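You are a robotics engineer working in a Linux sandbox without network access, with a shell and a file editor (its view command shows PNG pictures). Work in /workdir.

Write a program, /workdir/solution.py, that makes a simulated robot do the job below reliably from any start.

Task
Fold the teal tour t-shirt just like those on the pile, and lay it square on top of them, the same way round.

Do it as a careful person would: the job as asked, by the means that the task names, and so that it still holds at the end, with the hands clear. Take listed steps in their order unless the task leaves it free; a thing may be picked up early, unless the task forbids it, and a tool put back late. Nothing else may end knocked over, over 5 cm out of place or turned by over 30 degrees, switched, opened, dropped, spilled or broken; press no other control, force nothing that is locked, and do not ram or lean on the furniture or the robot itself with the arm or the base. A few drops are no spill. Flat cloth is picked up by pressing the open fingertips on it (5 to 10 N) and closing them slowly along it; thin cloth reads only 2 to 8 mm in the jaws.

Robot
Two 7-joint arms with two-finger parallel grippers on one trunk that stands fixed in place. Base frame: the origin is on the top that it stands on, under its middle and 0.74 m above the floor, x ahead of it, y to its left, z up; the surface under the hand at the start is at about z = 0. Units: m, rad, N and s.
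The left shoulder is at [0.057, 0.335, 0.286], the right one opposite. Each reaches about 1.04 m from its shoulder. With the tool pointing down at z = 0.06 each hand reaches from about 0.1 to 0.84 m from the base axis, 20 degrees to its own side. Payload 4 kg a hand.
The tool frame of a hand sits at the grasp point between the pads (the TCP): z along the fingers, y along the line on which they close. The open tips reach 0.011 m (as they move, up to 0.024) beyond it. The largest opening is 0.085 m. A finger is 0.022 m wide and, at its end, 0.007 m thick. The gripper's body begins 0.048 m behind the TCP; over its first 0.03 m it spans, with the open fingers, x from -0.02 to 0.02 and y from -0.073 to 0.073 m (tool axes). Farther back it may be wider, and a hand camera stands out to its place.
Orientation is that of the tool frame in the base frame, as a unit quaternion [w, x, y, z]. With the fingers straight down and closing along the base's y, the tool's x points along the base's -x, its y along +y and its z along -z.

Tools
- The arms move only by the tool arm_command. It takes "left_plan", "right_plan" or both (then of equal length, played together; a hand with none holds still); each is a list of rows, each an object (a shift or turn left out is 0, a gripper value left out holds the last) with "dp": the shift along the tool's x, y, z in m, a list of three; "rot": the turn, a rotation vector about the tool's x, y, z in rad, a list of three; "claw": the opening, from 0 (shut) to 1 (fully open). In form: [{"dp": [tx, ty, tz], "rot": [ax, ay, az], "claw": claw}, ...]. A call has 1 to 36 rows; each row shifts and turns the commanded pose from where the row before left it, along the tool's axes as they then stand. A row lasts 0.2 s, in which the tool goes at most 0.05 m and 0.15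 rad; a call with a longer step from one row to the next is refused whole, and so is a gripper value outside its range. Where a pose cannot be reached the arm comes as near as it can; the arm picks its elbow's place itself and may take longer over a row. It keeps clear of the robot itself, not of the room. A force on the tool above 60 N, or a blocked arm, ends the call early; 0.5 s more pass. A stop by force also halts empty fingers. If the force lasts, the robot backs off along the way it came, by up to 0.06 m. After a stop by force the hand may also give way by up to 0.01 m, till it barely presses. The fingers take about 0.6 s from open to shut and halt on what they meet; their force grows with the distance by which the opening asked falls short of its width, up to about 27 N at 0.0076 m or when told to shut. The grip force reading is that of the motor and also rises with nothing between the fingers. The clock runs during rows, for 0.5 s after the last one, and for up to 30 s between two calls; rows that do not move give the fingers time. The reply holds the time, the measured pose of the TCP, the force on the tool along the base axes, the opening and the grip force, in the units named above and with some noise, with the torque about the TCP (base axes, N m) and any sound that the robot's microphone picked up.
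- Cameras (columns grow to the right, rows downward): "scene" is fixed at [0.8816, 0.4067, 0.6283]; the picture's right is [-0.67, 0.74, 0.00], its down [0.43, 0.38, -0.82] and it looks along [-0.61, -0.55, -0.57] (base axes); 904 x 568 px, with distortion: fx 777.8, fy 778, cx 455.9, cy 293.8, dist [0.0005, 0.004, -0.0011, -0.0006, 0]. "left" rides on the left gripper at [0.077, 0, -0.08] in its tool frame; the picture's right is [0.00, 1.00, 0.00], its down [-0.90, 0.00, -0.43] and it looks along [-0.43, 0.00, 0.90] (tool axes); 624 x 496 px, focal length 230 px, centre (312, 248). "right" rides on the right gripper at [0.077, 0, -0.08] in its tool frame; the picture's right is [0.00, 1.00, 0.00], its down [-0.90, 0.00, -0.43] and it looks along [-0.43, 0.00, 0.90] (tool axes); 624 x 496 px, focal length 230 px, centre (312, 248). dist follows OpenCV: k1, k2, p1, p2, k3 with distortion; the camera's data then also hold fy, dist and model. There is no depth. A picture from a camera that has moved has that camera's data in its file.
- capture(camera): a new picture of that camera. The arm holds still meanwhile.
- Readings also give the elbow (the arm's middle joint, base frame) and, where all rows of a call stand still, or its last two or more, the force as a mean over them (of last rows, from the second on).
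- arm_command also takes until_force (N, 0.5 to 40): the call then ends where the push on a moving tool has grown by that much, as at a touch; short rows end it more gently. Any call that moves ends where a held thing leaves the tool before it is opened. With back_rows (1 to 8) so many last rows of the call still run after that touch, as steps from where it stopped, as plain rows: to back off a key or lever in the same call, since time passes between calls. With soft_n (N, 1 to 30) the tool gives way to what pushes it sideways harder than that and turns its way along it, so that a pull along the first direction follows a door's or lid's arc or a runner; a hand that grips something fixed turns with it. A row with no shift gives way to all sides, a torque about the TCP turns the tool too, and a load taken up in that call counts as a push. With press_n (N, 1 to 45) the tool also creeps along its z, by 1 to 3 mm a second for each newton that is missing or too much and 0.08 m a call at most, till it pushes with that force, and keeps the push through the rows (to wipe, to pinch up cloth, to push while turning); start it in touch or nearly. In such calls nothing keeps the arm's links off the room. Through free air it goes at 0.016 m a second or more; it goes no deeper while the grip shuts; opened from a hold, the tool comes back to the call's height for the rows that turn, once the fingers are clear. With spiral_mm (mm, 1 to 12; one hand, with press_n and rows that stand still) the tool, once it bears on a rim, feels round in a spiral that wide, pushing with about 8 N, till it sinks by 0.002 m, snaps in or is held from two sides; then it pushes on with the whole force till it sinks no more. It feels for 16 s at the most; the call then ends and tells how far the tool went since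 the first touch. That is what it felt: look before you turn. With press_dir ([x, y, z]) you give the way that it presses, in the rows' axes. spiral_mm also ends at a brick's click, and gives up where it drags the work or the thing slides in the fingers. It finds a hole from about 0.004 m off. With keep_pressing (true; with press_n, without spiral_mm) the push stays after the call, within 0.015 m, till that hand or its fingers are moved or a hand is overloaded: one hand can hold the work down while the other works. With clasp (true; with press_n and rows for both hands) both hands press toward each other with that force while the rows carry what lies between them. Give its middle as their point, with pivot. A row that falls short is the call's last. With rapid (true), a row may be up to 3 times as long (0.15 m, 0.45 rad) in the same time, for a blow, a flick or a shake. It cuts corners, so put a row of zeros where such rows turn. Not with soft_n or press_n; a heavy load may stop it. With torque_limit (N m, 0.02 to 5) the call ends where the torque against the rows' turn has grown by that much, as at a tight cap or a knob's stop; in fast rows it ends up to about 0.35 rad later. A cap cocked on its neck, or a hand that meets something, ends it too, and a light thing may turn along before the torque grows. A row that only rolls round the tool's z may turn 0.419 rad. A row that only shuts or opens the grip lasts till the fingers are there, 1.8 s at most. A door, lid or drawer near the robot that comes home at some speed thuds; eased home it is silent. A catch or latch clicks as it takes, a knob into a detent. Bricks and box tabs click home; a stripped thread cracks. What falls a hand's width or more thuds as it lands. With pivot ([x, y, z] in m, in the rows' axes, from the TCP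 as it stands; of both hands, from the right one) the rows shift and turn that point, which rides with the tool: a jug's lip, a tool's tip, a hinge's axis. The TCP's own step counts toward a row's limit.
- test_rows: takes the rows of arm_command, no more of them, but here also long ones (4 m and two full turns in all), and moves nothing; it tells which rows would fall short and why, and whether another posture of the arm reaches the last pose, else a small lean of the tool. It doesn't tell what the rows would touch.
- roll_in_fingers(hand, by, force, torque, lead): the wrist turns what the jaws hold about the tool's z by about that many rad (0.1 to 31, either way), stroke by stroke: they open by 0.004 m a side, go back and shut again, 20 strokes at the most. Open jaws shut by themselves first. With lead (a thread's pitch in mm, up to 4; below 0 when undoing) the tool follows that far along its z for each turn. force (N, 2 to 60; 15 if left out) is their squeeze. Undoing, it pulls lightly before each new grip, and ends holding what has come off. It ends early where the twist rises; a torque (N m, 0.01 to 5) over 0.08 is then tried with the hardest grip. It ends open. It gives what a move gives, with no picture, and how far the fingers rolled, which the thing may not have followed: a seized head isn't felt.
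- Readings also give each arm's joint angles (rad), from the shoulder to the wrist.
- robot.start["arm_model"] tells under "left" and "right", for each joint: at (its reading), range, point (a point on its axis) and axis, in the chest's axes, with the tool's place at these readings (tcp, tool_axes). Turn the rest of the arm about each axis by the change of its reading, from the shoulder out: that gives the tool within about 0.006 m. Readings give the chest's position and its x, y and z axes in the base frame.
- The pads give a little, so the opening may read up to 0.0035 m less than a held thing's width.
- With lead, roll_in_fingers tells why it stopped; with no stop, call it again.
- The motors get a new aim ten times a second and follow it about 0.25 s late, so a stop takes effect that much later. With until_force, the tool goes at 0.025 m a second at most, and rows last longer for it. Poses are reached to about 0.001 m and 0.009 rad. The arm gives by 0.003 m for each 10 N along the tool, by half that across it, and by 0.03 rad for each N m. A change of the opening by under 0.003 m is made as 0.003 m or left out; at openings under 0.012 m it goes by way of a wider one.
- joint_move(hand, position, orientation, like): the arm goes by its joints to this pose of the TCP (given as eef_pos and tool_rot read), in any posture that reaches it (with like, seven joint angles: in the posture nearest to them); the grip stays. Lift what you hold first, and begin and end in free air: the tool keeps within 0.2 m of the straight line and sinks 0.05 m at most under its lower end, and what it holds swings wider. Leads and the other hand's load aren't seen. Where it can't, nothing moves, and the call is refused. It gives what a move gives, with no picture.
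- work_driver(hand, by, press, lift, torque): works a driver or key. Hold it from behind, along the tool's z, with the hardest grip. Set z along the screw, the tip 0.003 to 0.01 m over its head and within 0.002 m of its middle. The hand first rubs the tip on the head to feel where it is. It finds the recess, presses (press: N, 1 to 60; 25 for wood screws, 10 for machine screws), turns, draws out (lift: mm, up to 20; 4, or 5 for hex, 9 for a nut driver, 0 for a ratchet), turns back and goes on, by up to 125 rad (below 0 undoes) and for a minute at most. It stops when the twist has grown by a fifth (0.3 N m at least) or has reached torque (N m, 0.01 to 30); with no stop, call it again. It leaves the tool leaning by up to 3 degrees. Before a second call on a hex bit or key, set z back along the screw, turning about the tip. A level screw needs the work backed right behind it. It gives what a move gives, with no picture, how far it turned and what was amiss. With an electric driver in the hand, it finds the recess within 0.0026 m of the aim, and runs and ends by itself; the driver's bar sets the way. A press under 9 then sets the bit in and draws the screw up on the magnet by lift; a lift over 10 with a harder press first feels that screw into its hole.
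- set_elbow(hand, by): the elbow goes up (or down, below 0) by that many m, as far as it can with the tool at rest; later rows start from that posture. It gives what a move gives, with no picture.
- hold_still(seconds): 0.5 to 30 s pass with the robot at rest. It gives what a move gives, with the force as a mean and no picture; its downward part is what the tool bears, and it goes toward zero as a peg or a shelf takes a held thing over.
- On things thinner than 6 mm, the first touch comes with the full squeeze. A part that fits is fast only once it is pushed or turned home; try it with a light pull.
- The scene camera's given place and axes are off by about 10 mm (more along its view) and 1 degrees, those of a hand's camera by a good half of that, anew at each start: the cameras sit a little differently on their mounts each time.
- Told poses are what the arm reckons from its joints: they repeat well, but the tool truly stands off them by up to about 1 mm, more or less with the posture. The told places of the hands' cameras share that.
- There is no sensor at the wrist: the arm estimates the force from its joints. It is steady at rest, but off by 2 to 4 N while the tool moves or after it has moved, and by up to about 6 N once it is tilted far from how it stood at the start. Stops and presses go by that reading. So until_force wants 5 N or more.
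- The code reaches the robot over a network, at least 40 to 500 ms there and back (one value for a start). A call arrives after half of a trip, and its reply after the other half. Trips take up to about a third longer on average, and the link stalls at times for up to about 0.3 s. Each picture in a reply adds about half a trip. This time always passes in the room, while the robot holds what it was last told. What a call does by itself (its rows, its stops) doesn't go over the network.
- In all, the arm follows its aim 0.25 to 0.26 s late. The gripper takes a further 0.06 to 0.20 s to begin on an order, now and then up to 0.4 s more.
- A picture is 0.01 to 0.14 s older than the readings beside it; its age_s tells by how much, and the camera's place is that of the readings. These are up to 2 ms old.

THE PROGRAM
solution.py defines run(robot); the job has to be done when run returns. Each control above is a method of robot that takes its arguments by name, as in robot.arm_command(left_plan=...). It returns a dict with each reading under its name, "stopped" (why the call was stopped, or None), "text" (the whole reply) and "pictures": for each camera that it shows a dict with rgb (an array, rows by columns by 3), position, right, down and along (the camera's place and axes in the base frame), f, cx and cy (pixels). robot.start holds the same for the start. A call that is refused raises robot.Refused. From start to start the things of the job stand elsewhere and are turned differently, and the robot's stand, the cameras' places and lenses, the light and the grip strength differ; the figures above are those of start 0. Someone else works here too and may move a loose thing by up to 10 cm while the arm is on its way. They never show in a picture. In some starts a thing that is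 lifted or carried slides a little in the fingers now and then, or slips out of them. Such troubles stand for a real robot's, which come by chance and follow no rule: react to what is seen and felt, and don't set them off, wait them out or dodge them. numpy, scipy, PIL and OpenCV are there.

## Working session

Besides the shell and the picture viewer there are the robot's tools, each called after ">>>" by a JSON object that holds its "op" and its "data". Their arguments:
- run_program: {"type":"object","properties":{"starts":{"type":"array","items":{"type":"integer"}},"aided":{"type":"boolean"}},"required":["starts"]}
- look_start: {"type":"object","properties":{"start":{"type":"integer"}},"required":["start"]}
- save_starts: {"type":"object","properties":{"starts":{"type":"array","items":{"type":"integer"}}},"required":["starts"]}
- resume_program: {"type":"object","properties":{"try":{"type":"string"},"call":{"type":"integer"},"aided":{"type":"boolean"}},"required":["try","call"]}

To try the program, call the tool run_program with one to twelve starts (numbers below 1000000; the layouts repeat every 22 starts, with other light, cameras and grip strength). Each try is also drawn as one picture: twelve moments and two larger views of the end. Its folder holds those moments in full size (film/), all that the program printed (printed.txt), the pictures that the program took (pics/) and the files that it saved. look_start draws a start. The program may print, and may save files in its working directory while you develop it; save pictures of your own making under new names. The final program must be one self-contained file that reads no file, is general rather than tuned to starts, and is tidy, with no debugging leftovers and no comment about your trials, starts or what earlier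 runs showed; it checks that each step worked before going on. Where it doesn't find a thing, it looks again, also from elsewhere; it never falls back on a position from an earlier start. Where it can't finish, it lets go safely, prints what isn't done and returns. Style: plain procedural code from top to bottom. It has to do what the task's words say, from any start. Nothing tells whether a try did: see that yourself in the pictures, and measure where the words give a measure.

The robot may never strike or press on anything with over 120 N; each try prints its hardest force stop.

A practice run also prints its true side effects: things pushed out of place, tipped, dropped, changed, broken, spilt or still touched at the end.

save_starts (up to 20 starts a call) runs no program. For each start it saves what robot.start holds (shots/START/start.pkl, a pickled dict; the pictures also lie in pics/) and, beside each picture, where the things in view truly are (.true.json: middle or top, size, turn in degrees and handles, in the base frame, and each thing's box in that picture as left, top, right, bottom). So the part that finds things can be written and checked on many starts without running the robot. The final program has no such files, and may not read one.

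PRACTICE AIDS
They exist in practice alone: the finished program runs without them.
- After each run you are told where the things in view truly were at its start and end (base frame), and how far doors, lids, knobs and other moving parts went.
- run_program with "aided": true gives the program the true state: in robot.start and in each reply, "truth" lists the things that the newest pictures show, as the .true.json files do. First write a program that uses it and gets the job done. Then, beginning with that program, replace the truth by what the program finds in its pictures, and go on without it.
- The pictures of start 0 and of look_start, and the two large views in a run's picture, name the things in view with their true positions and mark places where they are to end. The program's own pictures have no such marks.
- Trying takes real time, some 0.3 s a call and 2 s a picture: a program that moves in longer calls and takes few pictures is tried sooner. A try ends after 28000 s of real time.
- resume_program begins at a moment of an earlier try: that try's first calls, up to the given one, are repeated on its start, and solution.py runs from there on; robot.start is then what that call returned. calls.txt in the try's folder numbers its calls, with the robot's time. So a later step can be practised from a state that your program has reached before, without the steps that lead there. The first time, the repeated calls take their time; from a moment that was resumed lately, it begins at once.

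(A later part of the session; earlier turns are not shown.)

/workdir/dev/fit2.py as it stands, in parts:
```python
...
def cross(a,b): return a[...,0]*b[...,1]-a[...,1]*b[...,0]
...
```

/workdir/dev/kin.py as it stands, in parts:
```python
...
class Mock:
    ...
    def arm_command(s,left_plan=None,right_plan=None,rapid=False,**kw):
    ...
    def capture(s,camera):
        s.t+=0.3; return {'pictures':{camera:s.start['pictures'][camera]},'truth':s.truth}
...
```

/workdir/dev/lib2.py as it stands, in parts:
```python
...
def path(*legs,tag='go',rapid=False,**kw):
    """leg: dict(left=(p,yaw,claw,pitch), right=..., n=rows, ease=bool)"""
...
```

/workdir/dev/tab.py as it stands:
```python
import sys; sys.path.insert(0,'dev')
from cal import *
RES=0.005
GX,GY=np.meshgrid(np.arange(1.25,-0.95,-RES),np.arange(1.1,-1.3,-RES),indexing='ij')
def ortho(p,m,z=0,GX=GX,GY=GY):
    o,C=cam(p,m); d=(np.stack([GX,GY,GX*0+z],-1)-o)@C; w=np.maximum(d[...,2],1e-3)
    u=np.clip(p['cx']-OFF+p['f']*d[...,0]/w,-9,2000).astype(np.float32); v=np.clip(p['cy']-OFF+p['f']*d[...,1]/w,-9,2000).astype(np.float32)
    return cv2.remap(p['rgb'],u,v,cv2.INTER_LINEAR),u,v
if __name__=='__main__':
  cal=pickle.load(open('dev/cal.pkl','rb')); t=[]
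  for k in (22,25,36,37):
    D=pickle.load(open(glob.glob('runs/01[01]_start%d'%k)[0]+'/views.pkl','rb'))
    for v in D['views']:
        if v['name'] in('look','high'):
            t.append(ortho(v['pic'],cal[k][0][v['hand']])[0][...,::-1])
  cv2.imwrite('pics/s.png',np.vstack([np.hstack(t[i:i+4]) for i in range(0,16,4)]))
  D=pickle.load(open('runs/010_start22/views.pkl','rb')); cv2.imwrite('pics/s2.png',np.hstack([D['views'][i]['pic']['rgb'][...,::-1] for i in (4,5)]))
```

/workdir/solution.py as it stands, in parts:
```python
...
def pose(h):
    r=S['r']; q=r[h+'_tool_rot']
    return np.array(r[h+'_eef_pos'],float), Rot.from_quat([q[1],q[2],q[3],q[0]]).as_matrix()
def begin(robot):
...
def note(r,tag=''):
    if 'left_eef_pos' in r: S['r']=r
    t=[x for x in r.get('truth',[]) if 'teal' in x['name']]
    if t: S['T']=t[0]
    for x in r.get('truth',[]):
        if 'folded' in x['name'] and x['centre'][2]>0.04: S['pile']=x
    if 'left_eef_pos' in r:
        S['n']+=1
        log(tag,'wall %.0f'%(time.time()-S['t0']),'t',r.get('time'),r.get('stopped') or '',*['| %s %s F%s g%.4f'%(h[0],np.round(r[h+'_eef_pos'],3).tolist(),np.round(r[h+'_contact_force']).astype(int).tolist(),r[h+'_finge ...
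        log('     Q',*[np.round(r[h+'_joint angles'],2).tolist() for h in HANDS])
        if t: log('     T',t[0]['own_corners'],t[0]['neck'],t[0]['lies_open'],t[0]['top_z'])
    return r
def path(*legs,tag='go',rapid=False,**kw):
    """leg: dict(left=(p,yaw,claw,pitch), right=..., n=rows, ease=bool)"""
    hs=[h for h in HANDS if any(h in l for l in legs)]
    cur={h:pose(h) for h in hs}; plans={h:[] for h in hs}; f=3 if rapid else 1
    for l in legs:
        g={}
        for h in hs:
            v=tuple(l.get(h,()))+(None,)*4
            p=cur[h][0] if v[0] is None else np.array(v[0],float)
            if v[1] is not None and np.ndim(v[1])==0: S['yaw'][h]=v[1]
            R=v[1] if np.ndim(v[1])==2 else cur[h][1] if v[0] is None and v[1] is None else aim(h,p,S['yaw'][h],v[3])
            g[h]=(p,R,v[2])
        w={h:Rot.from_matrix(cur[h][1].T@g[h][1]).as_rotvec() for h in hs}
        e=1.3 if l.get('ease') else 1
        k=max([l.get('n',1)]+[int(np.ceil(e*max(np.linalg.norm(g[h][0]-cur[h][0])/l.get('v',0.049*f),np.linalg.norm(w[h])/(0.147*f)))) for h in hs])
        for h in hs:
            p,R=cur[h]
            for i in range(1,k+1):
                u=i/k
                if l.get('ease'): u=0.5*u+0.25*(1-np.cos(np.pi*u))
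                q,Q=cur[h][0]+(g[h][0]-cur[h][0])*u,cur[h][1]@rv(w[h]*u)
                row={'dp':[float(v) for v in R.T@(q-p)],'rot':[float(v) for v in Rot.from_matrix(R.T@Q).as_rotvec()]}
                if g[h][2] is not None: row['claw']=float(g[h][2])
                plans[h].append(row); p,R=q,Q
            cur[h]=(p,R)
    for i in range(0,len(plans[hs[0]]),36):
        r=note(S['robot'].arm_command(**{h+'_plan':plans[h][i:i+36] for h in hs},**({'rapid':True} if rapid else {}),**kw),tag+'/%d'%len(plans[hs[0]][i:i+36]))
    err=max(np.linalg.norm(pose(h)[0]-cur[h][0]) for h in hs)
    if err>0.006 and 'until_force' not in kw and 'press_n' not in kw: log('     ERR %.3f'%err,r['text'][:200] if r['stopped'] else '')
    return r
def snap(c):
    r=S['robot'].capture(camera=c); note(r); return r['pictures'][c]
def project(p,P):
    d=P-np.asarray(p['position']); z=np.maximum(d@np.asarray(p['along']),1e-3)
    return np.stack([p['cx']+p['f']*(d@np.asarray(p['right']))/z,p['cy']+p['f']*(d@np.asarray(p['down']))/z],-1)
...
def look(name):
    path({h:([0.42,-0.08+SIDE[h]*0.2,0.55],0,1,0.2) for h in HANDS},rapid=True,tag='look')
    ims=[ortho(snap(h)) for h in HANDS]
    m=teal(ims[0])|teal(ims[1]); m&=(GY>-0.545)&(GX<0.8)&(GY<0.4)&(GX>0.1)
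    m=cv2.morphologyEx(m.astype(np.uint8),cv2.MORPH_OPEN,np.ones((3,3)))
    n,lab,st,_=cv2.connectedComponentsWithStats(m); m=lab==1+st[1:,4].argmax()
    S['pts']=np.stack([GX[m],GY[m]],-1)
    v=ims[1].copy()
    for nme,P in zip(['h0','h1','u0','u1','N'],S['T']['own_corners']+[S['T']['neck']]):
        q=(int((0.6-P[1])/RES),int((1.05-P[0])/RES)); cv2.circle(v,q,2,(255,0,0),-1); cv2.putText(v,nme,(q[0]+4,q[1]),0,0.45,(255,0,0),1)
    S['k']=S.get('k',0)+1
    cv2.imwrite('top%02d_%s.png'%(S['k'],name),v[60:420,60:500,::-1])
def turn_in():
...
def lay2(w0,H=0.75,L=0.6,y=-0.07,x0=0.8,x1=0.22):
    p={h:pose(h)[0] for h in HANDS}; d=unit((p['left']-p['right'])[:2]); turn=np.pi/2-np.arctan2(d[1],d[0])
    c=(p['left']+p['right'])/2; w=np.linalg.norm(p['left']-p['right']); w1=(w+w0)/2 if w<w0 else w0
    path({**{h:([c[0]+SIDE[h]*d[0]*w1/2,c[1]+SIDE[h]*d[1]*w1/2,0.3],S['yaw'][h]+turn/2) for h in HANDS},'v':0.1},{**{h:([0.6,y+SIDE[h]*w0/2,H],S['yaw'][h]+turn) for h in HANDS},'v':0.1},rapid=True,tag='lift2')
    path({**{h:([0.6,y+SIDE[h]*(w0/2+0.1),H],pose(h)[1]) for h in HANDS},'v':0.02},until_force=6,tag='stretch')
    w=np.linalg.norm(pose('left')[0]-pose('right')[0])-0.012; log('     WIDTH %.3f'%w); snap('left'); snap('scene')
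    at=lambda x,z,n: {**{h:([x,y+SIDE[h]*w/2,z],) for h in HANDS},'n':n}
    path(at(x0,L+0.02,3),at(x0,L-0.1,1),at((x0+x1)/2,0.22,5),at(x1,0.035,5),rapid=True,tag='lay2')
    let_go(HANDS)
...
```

View /workdir/pics/s.png

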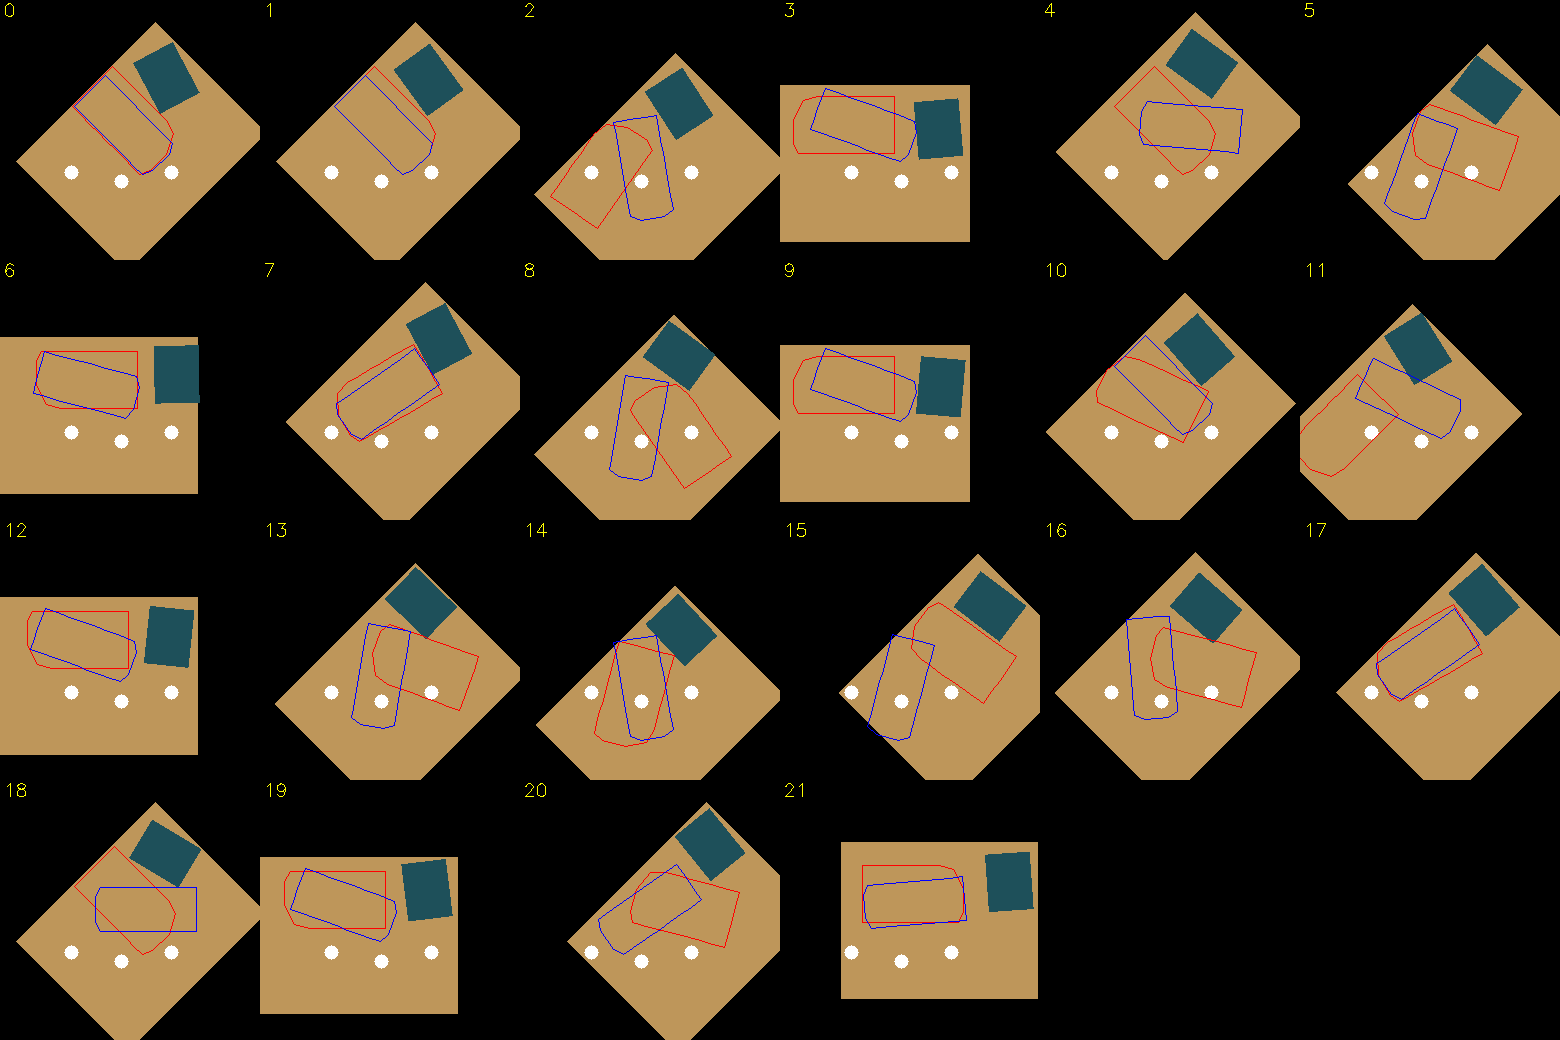

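```bash
cd /workdir; cat > /tmp/c.py <<'E'
import sys; sys.path.insert(0,'dev')
from tab import *
import matplotlib
E
python3 /tmp/c.py 2>&1 | tail -1
cat > dev/colr.py <<'E'
import sys; sys.path.insert(0,'dev')
from tab import *
cal=pickle.load(open('dev/cal.pkl','rb')); W=pickle.load(open('dev/world.pkl','rb')); T=[]
for k in range(22,44):
    D=pickle.load(open(glob.glob('runs/01[01]_start%d'%k)[0]+'/views.pkl','rb')); w=W[k-22]
    a=np.radians(w['pile']['yaw']); l=np.array([np.cos(a),np.sin(a)]); d=np.array([l[1],-l[0]])
    U,V=np.meshgrid(np.arange(-0.2,0.2,0.002),np.arange(-0.24,0.24,0.002)); P=np.array(w['pile']['centre'][:2])+U[...,None]*l+V[...,None]*d
    for v in D['views']:
        if v['name']=='out' and v['hand']=='right' or v['name']=='look' and v['hand']=='right':
            im=ortho(v['pic'],cal[k][1][v['hand']],0.059,P[...,0],P[...,1])[0]
            wood=ortho(v['pic'],cal[k][1][v['hand']],0,*np.meshgrid(np.arange(0.3,0.7,0.01),np.arange(-0.4,0.1,0.01)))[0].reshape(-1,3).astype(float)
            wood=np.median(wood[(wood[:,0]>1.2*wood[:,2])&(wood[:,0]>70)],0)
            if v['name']=='out':
                t=np.median(im[150:200,60:140].reshape(-1,3),0); q=im[40:160,60:140].reshape(-1,3); y=np.median(q[np.argsort(-q[:,0].astype(int))[:300]],0)
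                print(k-22,wood,(t/wood).round(2),(y/wood).round(2))
                T.append(im[...,::-1])
T+=[T[0]*0]*2
cv2.imwrite('pics/s.png',np.vstack([np.hstack(T[i:i+8]) for i in range(0,24,8)]))
E
python3 dev/colr.py
```

```text
ModuleNotFoundError: No module named 'matplotlib'
0 [171. 136.  99.] [0.35 0.7  1.05] [1.37 1.42 0.94]
1 [176. 130.  87.] [0.3  0.62 0.93] [1.27 1.3  0.85]
2 [178. 134.  94.] [0.3  0.6  0.89] [1.27 1.25 0.8 ]
3 [162. 131.  96.] [0.3  0.62 0.93] [0.76 0.89 0.98]
4 [163. 130.  93.] [0.31 0.63 0.98] [1.31 1.32 0.88]
5 [154.5 122.   90. ] [0.33 0.66 0.96] [1.46 1.48 1.02]
6 [207.5 152.  106. ] [0.32 0.62 0.92] [0.88 1.08 1.5 ]
7 [188. 150. 105.] [0.3 0.6 0.9] [1.23 1.24 0.8 ]
8 [187. 148. 104.] [0.33 0.64 0.95] [1.32 1.32 0.88]
9 [162. 120.  84.] [0.25 0.31 0.43] [0.27 0.32 0.45]
10 [173. 146. 101.] [0.32 0.63 0.99] [1.27 1.28 0.89]
11 [173. 131.  85.] [0.3  0.58 0.86] [1.21 1.18 0.82]
12 [177. 138.  98.] [0.31 0.61 0.93] [0.67 0.81 0.97]
13 [183. 139.  97.] [0.27 0.54 0.81] [1.19 1.14 0.73]
14 [111.  93.  84.] [0.72 1.35 1.67] [2.25 2.32 1.63]
15 [155. 121.  87.] [0.35 0.72 1.07] [1.46 1.52 0.99]
16 [182. 151. 112.] [0.29 0.58 0.89] [1.21 1.19 0.78]
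17 [148. 109.  75.] [0.31 0.66 0.99] [1.42 1.42 0.91]
18 [165. 129.  93.] [0.34 0.68 1.02] [1.36 1.4  0.94]
19 [168. 134.  95.] [0.32 0.65 0.98] [0.79 0.95 1.28]
20 [146. 117.  87.] [0.3  0.62 0.94] [1.4  1.39 0.87]
21 [188. 154. 108.] [0.29 0.59 0.88] [1.2  1.21 0.81]
```

View /workdir/pics/s.png

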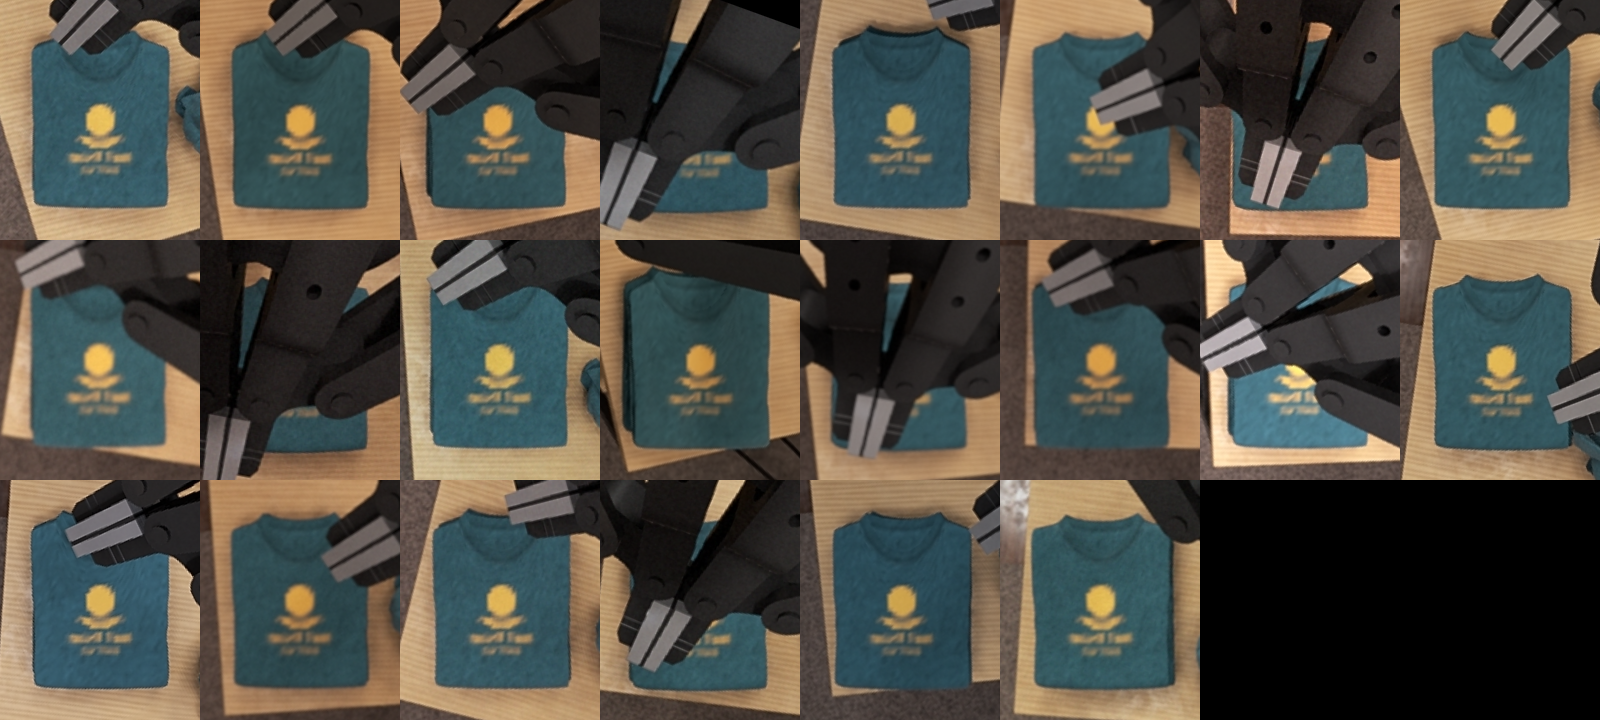

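```bash
cd /workdir; cat > dev/lib3.py <<'E'
import time, pickle, itertools
import numpy as np, cv2
from scipy import ndimage as ndi
from scipy.optimize import least_squares
from scipy.spatial.transform import Rotation as Rot
HANDS=("left","right")
SH={'left':np.array([0.06,0.33]),'right':np.array([0.06,-0.33])}
SIDE={'left':1,'right':-1}
OTHER={'left':'right','right':'left'}
TIP=0.024
S={}
def log(*a):
    with open('log.txt','a') as f: print(*a,file=f)
def rv(v): return Rot.from_rotvec(v).as_matrix()
def unit(v): v=np.array(v,float); return v/max(np.linalg.norm(v),1e-9)
def perp(v): return np.array([-v[1],v[0]])
def ang(v): return np.arctan2(v[1],v[0])
def vec(a): return np.array([np.cos(a),np.sin(a)])
def wrap(a,p=2*np.pi): return (a+p/2)%p-p/2
def azim(h,p): return ang(np.array(p[:2])-SH[h])
def aim(h,p,yaw,pitch=None):
    a=azim(h,p); r=np.linalg.norm(np.array(p[:2])-SH[h])
    if pitch is None:
        t=np.linspace(-0.6,1.7,231); wr=r-0.334*np.sin(t); wz=p[2]+0.334*np.cos(t)-0.286; d=np.hypot(wr,wz)
        e=np.arccos(np.clip((0.3143**2+d*d-0.4208**2)/(2*0.3143*d),-1,1))
        q6=np.arctan2(wz,wr)-e+np.pi/2-t
        c=0.02*abs(t)+np.maximum(d-0.705,0)+np.maximum(0.27-d,0)+np.maximum(0.14-wr,0)*0.5+0.2*np.maximum(q6-1.9,0)
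        pitch=t[c.argmin()]
    return rv(pitch*np.array([np.sin(a),-np.cos(a),0]))@rv([0,0,yaw])@np.diag([1.0,-1.0,-1.0])
def pose(h):
    r=S['r']; q=r[h+'_tool_rot']; R=Rot.from_quat([q[1],q[2],q[3],q[0]]).as_matrix()
    return np.array(r[h+'_eef_pos'],float)+TIP*R[:,2],R
def tip(h): return pose(h)[0]
def gap(h): return S['r'][h+'_finger_gap']
def begin(robot):
    S.update(robot=robot,r=robot.start,t0=time.time(),T=None,yaw={'left':0,'right':0},cal={h:np.zeros(6) for h in HANDS},k=0); note(robot.start,'start')
def note(r,tag=''):
    t=[x for x in r.get('truth',[]) if 'teal' in x['name']]
    if t: S['T']=t[0]
    if 'left_eef_pos' in r:
        S['r']=r
        log(tag,'wall %.0f'%(time.time()-S['t0']),'t',r.get('time'),(r.get('stopped') or '')[:70],*['| %s %s F%s g%.4f'%(h[0],np.round(tip(h),3).tolist(),np.round(r[h+'_contact_force']).astype(int).tolist(),r[h+'_finger_gap']) for h in HANDS])
        log('     Q',*[np.round(r[h+'_joint angles'],2).tolist() for h in HANDS])
        if t: log('     T',t[0]['own_corners'],t[0]['neck'],t[0]['lies_open'],t[0]['top_z'])
    return r
def path(*legs,tag='go',rapid=True,**kw):
    """leg: dict(left=(tip,yaw or R,opening,pitch), right=..., n=rows, v=m per row, ease=bool)"""
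    hs=[h for h in HANDS if any(h in l for l in legs)]
    cur={h:pose(h) for h in hs}; plans={h:[] for h in hs}; f=3 if rapid else 1
    for l in legs:
        g={}
        for h in hs:
            v=tuple(l.get(h,()))+(None,)*4
            p=cur[h][0] if v[0] is None else np.array(v[0],float)
            if v[1] is not None and np.ndim(v[1])==0: S['yaw'][h]=v[1]
            R=v[1] if np.ndim(v[1])==2 else cur[h][1] if v[0] is None and v[1] is None else aim(h,p,S['yaw'][h],v[3])
            g[h]=(p,R,v[2])
        w={h:Rot.from_matrix(cur[h][1].T@g[h][1]).as_rotvec() for h in hs}
        k=max([l.get('n',1)]+[int(np.ceil(max(np.linalg.norm(g[h][0]-cur[h][0])/l.get('v',0.045*f),np.linalg.norm(w[h])/(0.145*f)))) for h in hs])
        for h in hs:
            p,R=cur[h]
            for i in range(1,k+1):
                q,Q=cur[h][0]+(g[h][0]-cur[h][0])*i/k,cur[h][1]@rv(w[h]*i/k)
                row={'dp':[float(v) for v in R.T@(q-p-TIP*(Q-R)[:,2])],'rot':[float(v) for v in Rot.from_matrix(R.T@Q).as_rotvec()]}
                if g[h][2] is not None: row['claw']=float(g[h][2]/0.085)
                plans[h].append(row); p,R=q,Q
            cur[h]=(p,R)
    for i in range(0,len(plans[hs[0]]),36):
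        r=note(S['robot'].arm_command(**{h+'_plan':plans[h][i:i+36] for h in hs},**({'rapid':True} if rapid else {}),**kw),tag+'/%d'%len(plans[hs[0]][i:i+36]))
        if r['stopped']: break
    err=max(np.linalg.norm(tip(h)-cur[h][0]) for h in hs)
    if err>0.008 and 'until_force' not in kw and 'press_n' not in kw: log('     ERR %.3f'%err,r['text'][:200])
    return r
def snap(c):
    r=S['robot'].capture(camera=c); note(r); return r['pictures'][c]
def cam(p,m):
    C=np.stack([p['right'],p['down'],p['along']],1); return p['position']+C@m[:3],C@rv(m[3:])
def features(p):
    g=cv2.createCLAHE(3,(6,6)).apply(cv2.cvtColor(p['rgb'],cv2.COLOR_RGB2GRAY))
    m=np.full(g.shape,255,np.uint8); m[int(p['cy'])+40:]=0
    k,d=cv2.SIFT_create(1500,contrastThreshold=0.02,enable_precise_upscale=True).detectAndCompute(g,m)
    uv=np.array([q.pt for q in k]); return np.c_[(uv-[p['cx']-0.5,p['cy']-0.5])/p['f'],np.ones(len(uv))],d
def calibrate(views):
    F=[features(p) for h,p in views]; pairs=[]
    for i,j in itertools.combinations(range(len(views)),2):
        if np.linalg.norm(np.subtract(views[i][1]['position'],views[j][1]['position']))<0.05: continue
        m=[(a.queryIdx,a.trainIdx) for a,b in cv2.BFMatcher().knnMatch(F[i][1],F[j][1],2) if a.distance<0.75*b.distance]
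        if len(m)>3: m=np.array(m); pairs.append([i,j,F[i][0][m[:,0]],F[j][0][m[:,1]]])
    def errs(x):
        c=[cam(p,x[:6] if h=='left' else x[6:]) for h,p in views]; out=[]
        for i,j,a,b in pairs:
            t=c[j][0]-c[i][0]; A=a@c[i][1].T; B=b@c[j][1].T; na=np.cross(t,A); nb=np.cross(B,t)
            out.append(230*(na*B).sum(1)/np.sqrt(((na@c[j][1])[:,:2]**2).sum(1)+((nb@c[i][1])[:,:2]**2).sum(1)))
        return out
    x=np.zeros(12); sig=np.tile([0.005]*3+[0.01]*3,2)
    for gate,sc in((14,3),(4,1),(1.5,0.4)):
        for q,e in zip(pairs,errs(x)): k=abs(e)<gate; q[2],q[3]=q[2][k],q[3][k]
        x=least_squares(lambda x:np.concatenate(errs(x)+[0.5*x/sig]),x,x_scale=sig,loss='cauchy',f_scale=sc).x
    return {'left':x[:6],'right':x[6:]}
RES=0.0025
GX,GY=np.meshgrid(np.arange(-0.1,1.1,RES),np.arange(-1.0,0.75,RES),indexing='ij')
G0=np.array([-0.1,-1.0]); G=np.stack([GX,GY],-1)
def ortho(h,p,z=0.005):
    o,C=cam(p,S['cal'][h]); d=(np.stack([GX,GY,GX*0+z],-1)-o)@C; w=np.maximum(d[...,2],1e-3)
    u,v=[np.clip(p[c]-0.5+p['f']*d[...,i]/w,-9,2000).astype(np.float32) for i,c in enumerate(('cx','cy'))]
    return cv2.remap(p['rgb'],u,v,cv2.INTER_LINEAR)
def colours(im):
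    f=cv2.GaussianBlur(im,(0,0),0.7).astype(float)+1
    ref=np.median(f[S['free']&(f[...,0]>1.25*f[...,2])&(f[...,0]>70)],0); r,g,b=np.moveaxis(np.log(f/ref),-1,0)
    teal=(r-g<-0.42)&(r-b<-0.7)&(g>-1.9); teal=ndi.binary_opening(teal); teal|=ndi.binary_dilation(teal,iterations=2)&(r-b<-0.4)&(r-g<-0.22)
    gold=(g-b>0.2)&(r-b>0.2)&(g>-0.15)
    return teal,gold,(abs(r-b)<0.4)&(abs(r-g)<0.2)&(g>-1.1)&~gold
def cloth(ims):
    c=[colours(im) for im in ims]; teal,gold,wood=[np.any([k[i] for k in c],0) for i in range(3)]
    m=ndi.binary_opening((teal|gold)&~wood&S['free']); lab,n=ndi.label(m)
    m=lab==1+np.bincount(lab[teal],minlength=n+1)[1:].argmax()
    m=ndi.binary_fill_holes(m|ndi.binary_closing(m,iterations=3)); ink=m&ndi.binary_erosion(m,iterations=2)&(np.mean([k[0] for k in c],0)<0.01)&(gold|wood)
    return m,ink
def draw(im,name,marks=()):
    v=im.copy(); px=lambda P:(int((P[1]-G0[1])/RES+0.5),int((P[0]-G0[0])/RES+0.5))
    for P in S['T']['own_corners']+[S['T']['neck']]: cv2.circle(v,px(P),2,(255,0,0),-1)
    for P in marks: cv2.circle(v,px(P),3,(255,255,255),1)
    S['k']+=1; cv2.imwrite('top%02d_%s.png'%(S['k'],name),v[60:380,170:590][::-1,::-1,::-1])
def look(name,hs=HANDS,at=None):
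    at=at or {h:[0.36,-0.05+SIDE[h]*0.2,0.5] for h in HANDS}
    path({h:(tip(h)+[0,0,0.1],S['yaw'][h]/2,0.085) for h in hs},{h:(at[h],0,0.085,0.15) for h in hs},tag='look')
    pics={h:snap(h) for h in hs}; ims=[ortho(h,pics[h]) for h in hs]; S['mask'],S['ink']=cloth(ims); S['im']=ims[-1]; S['pts']=G[S['mask']]
    pickle.dump(dict(pics=pics,cal=S['cal'],T=S['T'],tips={h:tip(h) for h in HANDS}),open('look%02d_%s.pkl'%(S['k']+1,name),'wb'))
def survey():
    views=[(h,S['r']['pictures'][h]) for h in HANDS]; turn={h:-SIDE[h]*np.sign(S['r'][h+'_joint angles'][6]) for h in HANDS}
    for leg in ({h:([0.42,-0.05+SIDE[h]*0.2,0.4],turn[h]*np.pi/2,0.085,0) for h in HANDS},{h:([0.5,-0.1+SIDE[h]*0.16,0.3],-turn[h]*1.0,0.085,0.2) for h in HANDS},{h:([0.3,SIDE[h]*0.22,0.6],0,0.085,0.45) for h in HANDS},{h:([0.42,-0.05+SIDE[h]*0.2,0.52],0,0.085,0.2) for h in HANDS}):
        path({h:(None,0) for h in HANDS if len(views)==4} or {'n':0},leg,tag='survey'); views+=[(h,snap(h)) for h in HANDS]
    S['cal']=calibrate(views); log('cal',S['cal']); return views
NECK_U=np.linspace(-0.07,0.07,15); NECK=np.c_[NECK_U,0.021*(1-(abs(NECK_U)/0.077)**2.6)]
RUN=np.arange(0.008,0.14,0.012)
def find_collar(mask,near=None):
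    sd=(ndi.distance_transform_edt(~mask)-ndi.distance_transform_edt(mask)); sd=ndi.gaussian_filter(sd-0.5*np.sign(sd),0.8)*RES
    at=lambda P: ndi.map_coordinates(sd,np.moveaxis((P-G0)/RES,-1,0),order=1,mode='nearest')
    c=max(cv2.findContours(mask.astype(np.uint8),cv2.RETR_EXTERNAL,cv2.CHAIN_APPROX_NONE)[0],key=len)[:,0,::-1]*RES+G0
    def misfit(x):
        x=np.atleast_2d(x); d=np.stack([np.cos(x[:,2]),np.sin(x[:,2])],-1)[:,None]; l=np.stack([-d[...,1],d[...,0]],-1); o=x[:,None,:2]
        parts=[o+NECK[:,:1]*x[:,5,None,None]*l+NECK[:,1:]*d]
        for s,a in ((1,x[:,3]),(-1,x[:,4])):
            a=a[:,None,None]; parts.append(o+s*(0.077*x[:,5,None,None]+RUN[:,None]*np.cos(a))*l+RUN[:,None]*np.sin(a)*d)
        e=at(np.concatenate(parts,1)); inside=at(o+np.array([-0.05,0,0.05])[:,None]*l+0.07*d)
        return np.c_[e*np.r_[np.full(15,1.5),np.tile(np.linspace(1,0.5,len(RUN)),2)],np.maximum(inside+0.03,0),0.02*(x[:,3:5]-0.47),0.08*(x[:,5]-1)]
    i=np.arange(len(c)); X=[]
    for k in range(46,74,4):
        a,b=c,c[(i+k)%len(c)]; ok=abs(np.linalg.norm(a-b,axis=1)-0.155)<0.012; t=np.arctan2(*(b-a).T[::-1])
        for s in (1,-1): X.append(np.c_[(a+b)/2,t+s*np.pi/2,np.tile([0.47,0.47,1],(len(c),1))][ok])
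    X=np.vstack(X); s=(np.minimum(abs(misfit(X)),0.012)**2).sum(1); out=[]
    if near is not None: s+=np.maximum(np.linalg.norm(X[:,:2]-near,axis=1)-0.05,0)
    for _ in range(1 if near is not None else 4):
        x=X[s.argmin()]; s[np.linalg.norm(X[:,:2]-x[:2],axis=1)<0.03]=9
        r=least_squares(lambda x:misfit(x)[0],x,loss='soft_l1',f_scale=0.004,x_scale=[.01,.01,.1,.1,.1,.1],max_nfev=25); out.append((np.sqrt(np.mean(r.fun**2)),r.x))
    return min(out,key=lambda t:t[0])
def find_print(im,mask):
    inner=ndi.binary_erosion(mask,iterations=3); red=im[...,0].astype(float); base=np.median(red[inner])
    w=np.clip((red-base*1.5)/(np.percentile(red[inner],99.3)-base*1.5+1e-6),0,1)*inner*(im[...,0]>0.9*im[...,2])
    disc=np.hypot(*np.mgrid[-12:13,-12:13])<=11; s=cv2.filter2D(w,-1,disc/disc.sum())
    if s.max()<0.6: return None
    c=G[np.unravel_index(s.argmax(),s.shape)]
    for _ in range(3): k=(np.linalg.norm(G-c,axis=-1)<0.034)&(w>0.5); c=G[k].mean(0)
    r=np.linalg.norm(G-c,axis=-1); k=(r>0.04)&(r<0.135)&(w>0.1)
    if w[k].sum()<40: return None
    P=G[k]-c; a=ang(w[k]@P); A=a+np.radians(np.arange(-10,10.1,0.5))
    sharp=[(ndi.gaussian_filter1d(np.histogram(P@vec(t),140,(0,0.14),weights=w[k])[0],2)**2).sum() for t in A]
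    a=(a+A[np.argmax(sharp)])/2
    return c-0.172*vec(a),vec(a)
def ext(g): return 0.024-(0.057-np.sqrt(0.057**2-(g/2-0.0063)**2))
def pinch(spots,w=0.04,z0=0.0,turn={},least=0.002):
    """spots: hand -> (xy, closing direction)"""
    R={}; P={}; close=len(spots)==2 and np.linalg.norm(spots['left'][0]-spots['right'][0])<0.3
    for h,(p,c) in spots.items():
        a0=azim(h,p); p=np.array([p[0],p[1],z0]); a=a0+wrap(ang(c)+np.pi/2-a0+turn.get(h,0)/2,np.pi)-turn.get(h,0)/2
        away=unit(p[:2]-spots[OTHER[h]][0]) if close else None
        if close and vec(a)@away<-0.5: a=a0+wrap(a+np.pi-a0)
        Q=aim(h,p,a)
        if close and abs(vec(a)@away)>0.7: Q=rv(0.15*np.r_[perp(away),0])@Q
        S['yaw'][h]=a; R[h]=Q; P[h]=p+[0,0,abs(Q[2,1])*w/2+abs(Q[2,0])*0.008]
    at=lambda h,g,dz: P[h]+R[h][:,2]*(TIP-ext(g))+[0,0,dz]
    hs=list(spots)
    for attempt in range(3):
        legs=[{h:(at(h,w,0.13),R[h],w) for h in hs}] if not attempt else []
        path(*legs,{h:(at(h,w,0.03),R[h],w) for h in hs},{**{h:(at(h,w,0.012),R[h]) for h in hs},'n':1+2*attempt},tag='over')
        n=4 if attempt else 7
        path({**{h:(at(h,w,-0.001*attempt),R[h]) for h in hs},'n':2},*[{h:(at(h,w*(1-i/n),0.001*i/n-0.001*attempt),R[h]@rv([0,0,0 if attempt else 0.015*(-1)**i]),w*(1-i/n)) for h in hs} for i in range(1,n+1)],{'n':1},rapid=False,tag='pinch')
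        hs=[h for h in hs if gap(h)<least]
        if not hs: return True
        w=0.05
    return False
def let_go(hs,w=0.04,back=None):
    b=np.r_[back if back is not None else [0,0],0]
    path({h:(tip(h)+[0,0,0.002],pose(h)[1],w) for h in hs},{**{h:(tip(h)+[0,0,0.006],pose(h)[1]) for h in hs},'n':2},{**{h:(tip(h)+[0,0,0.05]+b,pose(h)[1]) for h in hs},'n':2},tag='open')
def smooth(n): u=np.arange(1,n+1)/n; return u-np.sin(2*np.pi*u)/(2*np.pi)
def dip(h,anchor,d,L,run=0.36):
    p=tip(h); a=np.r_[anchor,L+0.06]; d=np.r_[d,0]; y0=S['yaw'][h]; top=np.r_[p[:2],0.4]
    path({h:(top,),'v':0.08},*[{h:(top+(a-top)*[u,u,min(1,1.8*u)],y0+(azim(h,a)-y0)*u)} for u in smooth(13)],tag='raise')
    path({h:(a+0.03*d-[0,0,0.05],),'v':0.04},{h:(a+0.12*d-[0,0,0.12],),'v':0.05},{h:(a+run*d-[0,0,run+0.02],),'v':0.06},tag='dip')
def line(c,a,w,z,dy,y0):
    return {h:(np.r_[c+SIDE[h]*w/2*vec(a),z],y0[h]+dy[h]) for h in HANDS}
def hands():
    A,B=tip('left'),tip('right'); return (A+B)[:2]/2,ang(A-B),np.linalg.norm((A-B)[:2]),(A+B)[2]/2
def hoist(n,z,peel,w1=None):
    c,a,w,z0=hands(); y0=dict(S['yaw']); zero={h:0 for h in HANDS}; w1=w1 or w
    path(*[line(c+n*peel*u,a,w+(w1-w)*min(1,2*u),z0+(z-z0)*u,zero,y0) for u in smooth(max(6,int(z/0.055)))],tag='hoist')
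def stretch(most,force=6):
    c,a,w,z=hands()
    path({**{h:(tip(h)+np.r_[SIDE[h]*vec(a)*most/2,0],pose(h)[1]) for h in HANDS},'v':0.02},rapid=False,until_force=force,tag='stretch')
    log('     WIDTH %.3f'%hands()[2]); return hands()[2]-0.008
def lay(end,a1,n,C,W=None,lead=0.0,w1=None,z1=0.012,twist=None,drag=0.02,shots=False):
    c,a,w,z=hands(); y0=dict(S['yaw']); da=wrap(a1-a); w1=w1 or w; dy={h:da+(twist or {}).get(h,0) for h in HANDS}
    s0=C+drag if W is None else 2*W+0.012-C
    pts=[(s0+0.01,C+0.01),(s0-0.05,C-0.04),(0.01,z1+0.012),(0,z1)] if W is None else [(s0-lead-0.01,C+lead+0.01),(W+0.015,C-(W+0.015-s0)),(0.01,z1+0.012),(0,z1)]
    c1=end+n*pts[0][0]; zt=pts[0][1]+0.03
    path(*[line(c+(c1-c)*u,a+da*u,w+(w1-w)*u,z+(zt-z)*u,{h:dy[h]*u for h in HANDS},y0) for u in smooth(14)],tag='carry')
    if shots: [snap(k) for k in('left','right','scene')]
    path(*[{**line(end+n*s,a+da,w1,zz,dy,y0),'v':0.042} for s,zz in pts],tag='lay')
    let_go(HANDS,back=-0.02*n)
E
cat > dev/e5.py <<'E'
KEYS=[0.6924,0.0092,0.9463,0.9639,1.2625,0.9462,1.1002,0.9063,1.0212,1.2683,1.1127,0.8299]
MID=np.array([0.44,-0.06])
def corner(i): return np.array((S['T']['own_corners']+[S['T']['neck']])[i][:2])
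def tip_spot(t,inset=0.02):
    pts=S['pts']; d=unit(pts[np.linalg.norm(pts-t,axis=1)<0.06].mean(0)-t); return t+inset*d,perp(d)
def far_end(h,anchor):
    look('end',[h],{h:[anchor[0]-0.1,anchor[1]+SIDE[h]*0.06,0.36]}); pts=S['pts']; o=tip(OTHER[h])[:2]
    pts=pts[(pts-o)@unit(anchor-o)>0]; s=tip_spot(pts[np.linalg.norm(pts-o,axis=1).argmax()]); draw(S['im'],'end',[s[0]]); return s
def at(F,u,v): return F[0]+u*perp(F[1])+v*F[1]
def frame(name):
    look(name); e,x=find_collar(S['mask'],corner(4)); P=find_print(S['im'],S['mask']); C=(x[:2],vec(x[2])); S['collar']=(e,x)
    F=P if P is not None and (e>0.003 or name!='diag') else C
    if P is not None and e<0.003 and np.linalg.norm(P[0]-C[0])<0.02: F=((P[0]+C[0])/2,unit(P[1]+C[1]))
    U,V=(S['pts']-F[0])@perp(F[1]),(S['pts']-F[0])@F[1]; S['UV']=U,V; S['face']=P is not None
    log('  FRAME',name,'rms %.4f'%e,np.round(x,3).tolist(),'print',P and (np.round(P[0],3).tolist(),round(ang(P[1]),3)),'u %.3f %.3f v %.3f %.3f'%(U.min(),U.max(),V.min(),V.max()),'truth',[np.round([(corner(i)-F[0])@perp(F[1]),(corner(i)-F[0])@F[1]],3).tolist() for i in range(5)],S['T']['top_z'])
    draw(S['im'],name,[at(F,u,v) for u,v in((0.077,0),(-0.077,0),(0.14,0.034),(-0.14,0.034),(0.14,0.36),(-0.14,0.36))]); return F
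def grab(a,b,opts,n,turn=None,**kw):
    """returns target hand-line angle and body direction"""
    cost=lambda p,q:np.linalg.norm(p-SH['left'])+np.linalg.norm(q-SH['right'])
    if cost(a[0],b[0])>cost(b[0],a[0]): a,b=b,a
    a0=ang(a[0]-b[0]); a1=min(np.radians(opts),key=lambda t:abs(wrap(t-a0))); da=wrap(a1-a0)
    tw={h:turn*np.sign(perp(SIDE[h]*vec(a0))@-n) for h in HANDS} if turn else {h:0 for h in HANDS}; S['twist']=tw
    if not pinch({'left':a,'right':b},turn={h:da+tw[h] for h in HANDS},**kw): log('  PINCH FAILED')
    return a1,perp(vec(a1))*np.sign(perp(vec(a0))@n)
def shoulder(s,u,inset=0.02):
    x=S['collar'][1]; d=vec(x[2]); a=x[3 if s>0 else 4]; run=(u-0.077)/np.cos(0.47); t=s*perp(d)*np.cos(a)+d*np.sin(a); i=d*np.cos(a)-s*perp(d)*np.sin(a)
    return x[:2]+s*0.077*x[5]*perp(d)+run*t+inset*i,i
def diag_lay():
    w=hands()[2]; hoist(np.zeros(2),0.5,0,max(w,0.62)); w=stretch(0.2)
    T=S['T']['own_corners']; k=[int(np.argmin([np.linalg.norm(np.array(q)-tip(h)) for q in T])) for h in HANDS]
    n=np.array([-1.0,0]) if k[0] in(1,3) else np.array([1.0,0]); log('  HELD',k,[np.linalg.norm(np.array(T[i])-tip(h)).round(3) for i,h in zip(k,HANDS)])
    lay(np.array([0.68 if n[0]<0 else 0.27,-0.06]),np.pi/2,n,0.43,w1=w,shots=True)
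def unfold():
    look('heap'); N=corner(4); d=unit(np.array(S['T']['centre'][:2])-N)
    pinch({'right':(N+0.015*d,perp(d))},0.05); path({'left':([0.3,0.55,0.45],)},tag='park')
    dip('right',[0.45,0.18],[0,-1],0.64); pinch({'left':far_end('left',np.array([0.45,0.18]))},0.045)
    path({'right':(tip('right')+[0,0,0.005],None,0.06)},{'right':(tip('right')+[0,0,0.01],),'n':2},{'right':([0.3,-0.62,0.45],0)},tag='drop')
    dip('left',[0.45,-0.3],[0,1],0.73); pinch({'right':far_end('right',np.array([0.45,-0.3]))},0.045)
    p=tip('left'); path({'left':([p[0],p[1],0.2],),'right':(tip('right')+[0,0,0.2],),'v':0.07},tag='level'); diag_lay()
    for _ in range(2):
        F=frame('diag')
        if S['collar'][0]<0.0042 and S['face']: break
        h,u=max(((0,2),(1,3)),key=lambda k:np.linalg.norm(corner(k[0])-corner(k[1]))); near=lambda t:S['pts'][np.linalg.norm(S['pts']-t,axis=1).argmin()]
        grab(tip_spot(near(corner(h))),tip_spot(near(corner(u))),[90],np.array([1,0])); diag_lay()
    return F
def length(u):
    U,V=S['UV']; return np.percentile(V[abs(U-u)<0.012],99.5)
def half(F):
    a,n=grab(shoulder(1,0.19),shoulder(-1,0.19),[55,125],F[1]); hoist(n*0+F[1],0.68,0.2,0.35); w=stretch(0.06,5)
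    lay(MID-0.1*n,a,n,0.57,0.272,w1=w,shots=True); return frame('half')
def full(F):
    a,n=grab(shoulder(1,0.19),shoulder(-1,0.19),[18,162],F[1]); hoist(F[1],0.68,0.2,0.35); w=stretch(0.06,5)
    lay(MID-0.24*n,a,n,0.57,w1=w); return frame('full')
def side(F,W=None):
    U,V=S['UV']; k=(V+0.5*abs(U)).argmax(); s=np.sign(U[k]); p=shoulder(s,0.195)[0],perp(F[1]); q=tip_spot(S['pts'][k])[0],perp(F[1])
    n0=perp(unit(q[0]-p[0])); n0*=np.sign(n0@(S['pts'].mean(0)-p[0]))
    a,n=grab(p,q,[90],n0); hoist(n0,0.6,0.15,0.54); w=stretch(0.1)
    if W: lay(MID-0.17*n,a,n,0.42,W,lead=0.13,w1=w)
    else: lay(MID-0.22*n,a,n,0.5,w1=w)
    return frame('side')
def jap(F,v0,v1=None,s=None,z0=0.0):
    U,V=S['UV']; l=perp(F[1])
    if s is None:
        s=-np.sign(l[0]); room={k:np.percentile(k*U[(V>0.3)],99) for k in(1,-1)}
        if room[s]<0.19 and room[-s]>0.2: s=-s
    S['s']=s; u1=s*0.14
    if v1 is None and length(u1)>0.5: u1=s*(np.percentile(s*U[V>length(u1)-0.06],99.5)-0.093)
    if v1 is None: v1=length(u1)-0.015
    p,q=at(F,s*0.14,v0),at(F,u1,v1); n0=-s*l
    a,n=grab((p,l),(q,l),[72,108] if v1>0.45 else [55,125],n0,z0=z0); hoist(n0,0.53,0.25)
    lay(MID-0.125*n,a,n,0.353,0.265,lead=0.13,z1=0.014+z0,shots=True); return frame('jap')
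def tuck_v(): return max(0.05,2*length(0)-0.653+0.028)
def across(F,v,u,name,z0=0.004,least=0.004):
    a,n=grab((at(F,u,v),F[1]),(at(F,-u,v),F[1]),[70,110],-F[1],z0=z0,least=least); hoist(-F[1],v+0.06,0.2)
    lay(MID-0.17*n,a,n,v-0.015,z1=0.02,shots=True); return frame(name)
def by_fold(F): return across(F,length(0)-0.018,0.11,'byfold',0.006)
def by_collar(F):
    v=tuck_v(); a,n=grab((at(F,0.11,v),F[1]),(at(F,-0.11,v),F[1]),[70,110],F[1],z0=0.005,least=0.004); hoist(F[1],0.36,0.18)
    lay(MID-0.11*n,a,n,0.345-v,z1=0.02,shots=True); return frame('bycollar')
def e1(F,u=0.105,v=0.062,twist=None):
    c=perp(F[1]) if twist else F[1]
    a,n=grab((at(F,u,v),c),(at(F,-u,v),c),[70,110],F[1],turn=twist,z0=0 if twist else 0.002); hoist(F[1],0.68,0.25)
    lay(MID-0.11*n,a,n,0.645-v,0.345-v,twist=S['twist'],z1=0.018,shots=True); return frame('e1')
def run(robot):
    begin(robot); v=int(np.argmin(abs(np.array(KEYS)-robot.start['pictures']['scene']['position'][0]))); v=getattr(robot,'variant',v); log('variant',v)
    S['free']=(GY>-0.545)&(GX<0.79)&(GY<0.4)&(GX>0.08)
    try:
        survey(); F=unfold()
        if v<4:
            F=half(F)
            if v==2: F=half(F)
            F=jap(F,tuck_v(),z0=0.002)
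            if v==3: F=jap(F,tuck_v(),s=-S['s'],z0=0.003)
            F=by_collar(F) if v==1 else by_fold(F)
            if v<2: F=by_fold(F) if v==1 else by_collar(F)
        elif v<8:
            F=jap(side(F,0.33 if v>5 else None),0.048)
            F=across(F,0.365,0.115,'mid',0.002) if v%2==0 else e1(F,*((0.105,0.062) if v==5 else (0.125,0.048)))
            F=by_fold(F) if v in(5,6) else e1(F)
        elif v<10:
            F=jap(full(F),0.048,0.42 if v==8 else 0.5); F=e1(F) if v==8 else across(F,0.365,0.115,'mid',0.002); F=e1(F)
        else:
            F=e1(F,0.14,0.05,2.6 if v==10 else 1.5); F=jap(full(F),0.048); F=across(F,0.365,0.115,'mid',0.002) if v==10 else e1(F)
    except Exception as e:
        import traceback; log(traceback.format_exc()); print(repr(e))
    print('variant',v)
E
cat dev/lib3.py dev/e5.py > solution.py
cat > dev/vis3.py <<'E'
import sys,os,glob,json; sys.path[:0]=['/workdir']
import solution as s, numpy as np, cv2, time
s.S['free']=(s.GY>-0.545)&(s.GX<0.79)&(s.GY<0.4)&(s.GX>0.08); s.S['cal']={h:np.zeros(6) for h in s.HANDS}
def load(f):
    p=json.load(open(f[:-4]+'.json')); p['rgb']=cv2.imread(f)[...,::-1].copy(); return p
T=[]
for d in (87,153,175,131,197,241,109):
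    L=sorted(glob.glob('runs/007_start%d/pics/*_right.png'%d))
    for f in L[-2:]:
        g=[x for x in sorted(glob.glob('runs/007_start%d/pics/*_left.png'%d)) if x<f][-1]
        t=time.time(); ims=[s.ortho('left',load(g)),s.ortho('right',load(f))]; m,ink=s.cloth(ims); P=s.find_print(ims[1],m); e,x=s.find_collar(m); v=ims[1].copy(); v[m&~s.ndi.binary_erosion(m)]=(255,0,0)
        px=lambda P:(int((P[1]-s.G0[1])/s.RES+0.5),int((P[0]-s.G0[0])/s.RES+0.5))
        if P: cv2.line(v,px(P[0]),px(P[0]+0.3*P[1]),(255,255,255),1)
        for k in(1,-1): cv2.circle(v,px(x[:2]+k*0.077*s.perp(s.vec(x[2]))),3,(0,255,0),1)
        print(d,'%.4f'%e,P,x[:3].round(3),'%.1fs'%(time.time()-t)); T.append(v[60:380,170:590][::-1,::-1,::-1])
T+=[T[0]*0]*(-len(T)%4); cv2.imwrite('pics/s.png',np.vstack([np.hstack(T[i:i+4]) for i in range(0,len(T),4)]))
E
ls runs/007_start87/pics; cat runs/007_start87/pics/000_left.json; python3 dev/vis3.py
```

```text
000_left.json
000_left.png
000_right.json
000_right.png
000_scene.json
000_scene.png
004_left.json
004_left.png
005_right.json
005_right.png
013_left.json
013_left.png
014_right.json
014_right.png
023_left.json
023_left.png
025_right.json
025_right.png
032_left.json
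032_left.png
033_scene.json
033_scene.png
038_left.json
038_left.png
039_right.json
039_right.png
047_left.json
047_left.png
048_scene.json
048_scene.png
053_left.json
053_left.png
054_right.json
054_right.png
{"position": [0.4591, -0.093, 0.3669], "right": [-0.0004, 1.0, 0.0018], "down": [0.9028, -0.0003, 0.4301], "along": [0.4301, 0.0018, -0.9028], "f": 230.2, "cx": 312.0, "cy": 248.0, "age_s": 0.045}87 0.0034 (array([0.5446978 , 0.09751642]), array([-0.72881737, -0.68470815])) [0.553 0.116 3.922] 0.2s
87 0.0028 None [0.526 0.172 4.33 ] 0.1s
153 0.0028 None [ 0.482 -0.345  2.063] 0.1s
153 0.0016 (array([ 0.49002603, -0.41968776]), array([-0.19004863,  0.98177468])) [ 0.489 -0.402  1.796] 0.2s
175 0.0033 None [ 0.609 -0.281  2.523] 0.1s
175 0.0032 (array([ 0.4522324 , -0.43917182]), array([-0.015016  ,  0.99988725])) [ 0.508 -0.403  1.88 ] 0.2s
131 0.0049 None [ 0.517 -0.286  3.278] 0.1s
131 0.0017 (array([0.52049463, 0.18857491]), array([-0.44182297, -0.89710226])) [0.523 0.19  4.246] 0.2s
197 0.0100 None [ 0.175 -0.184  0.263] 0.1s
197 0.0053 None [ 0.676 -0.236  3.033] 0.1s
241 0.0059 None [ 0.73  -0.261  3.34 ] 0.2s
241 0.0023 None [ 0.792 -0.149  3.094] 0.1s
109 0.0073 (array([0.34608762, 0.25440252]), array([-0.01154344, -0.99993337])) [0.564 0.036 2.543] 0.2s
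109 0.0022 None [0.488 0.29  4.568] 0.1s
```

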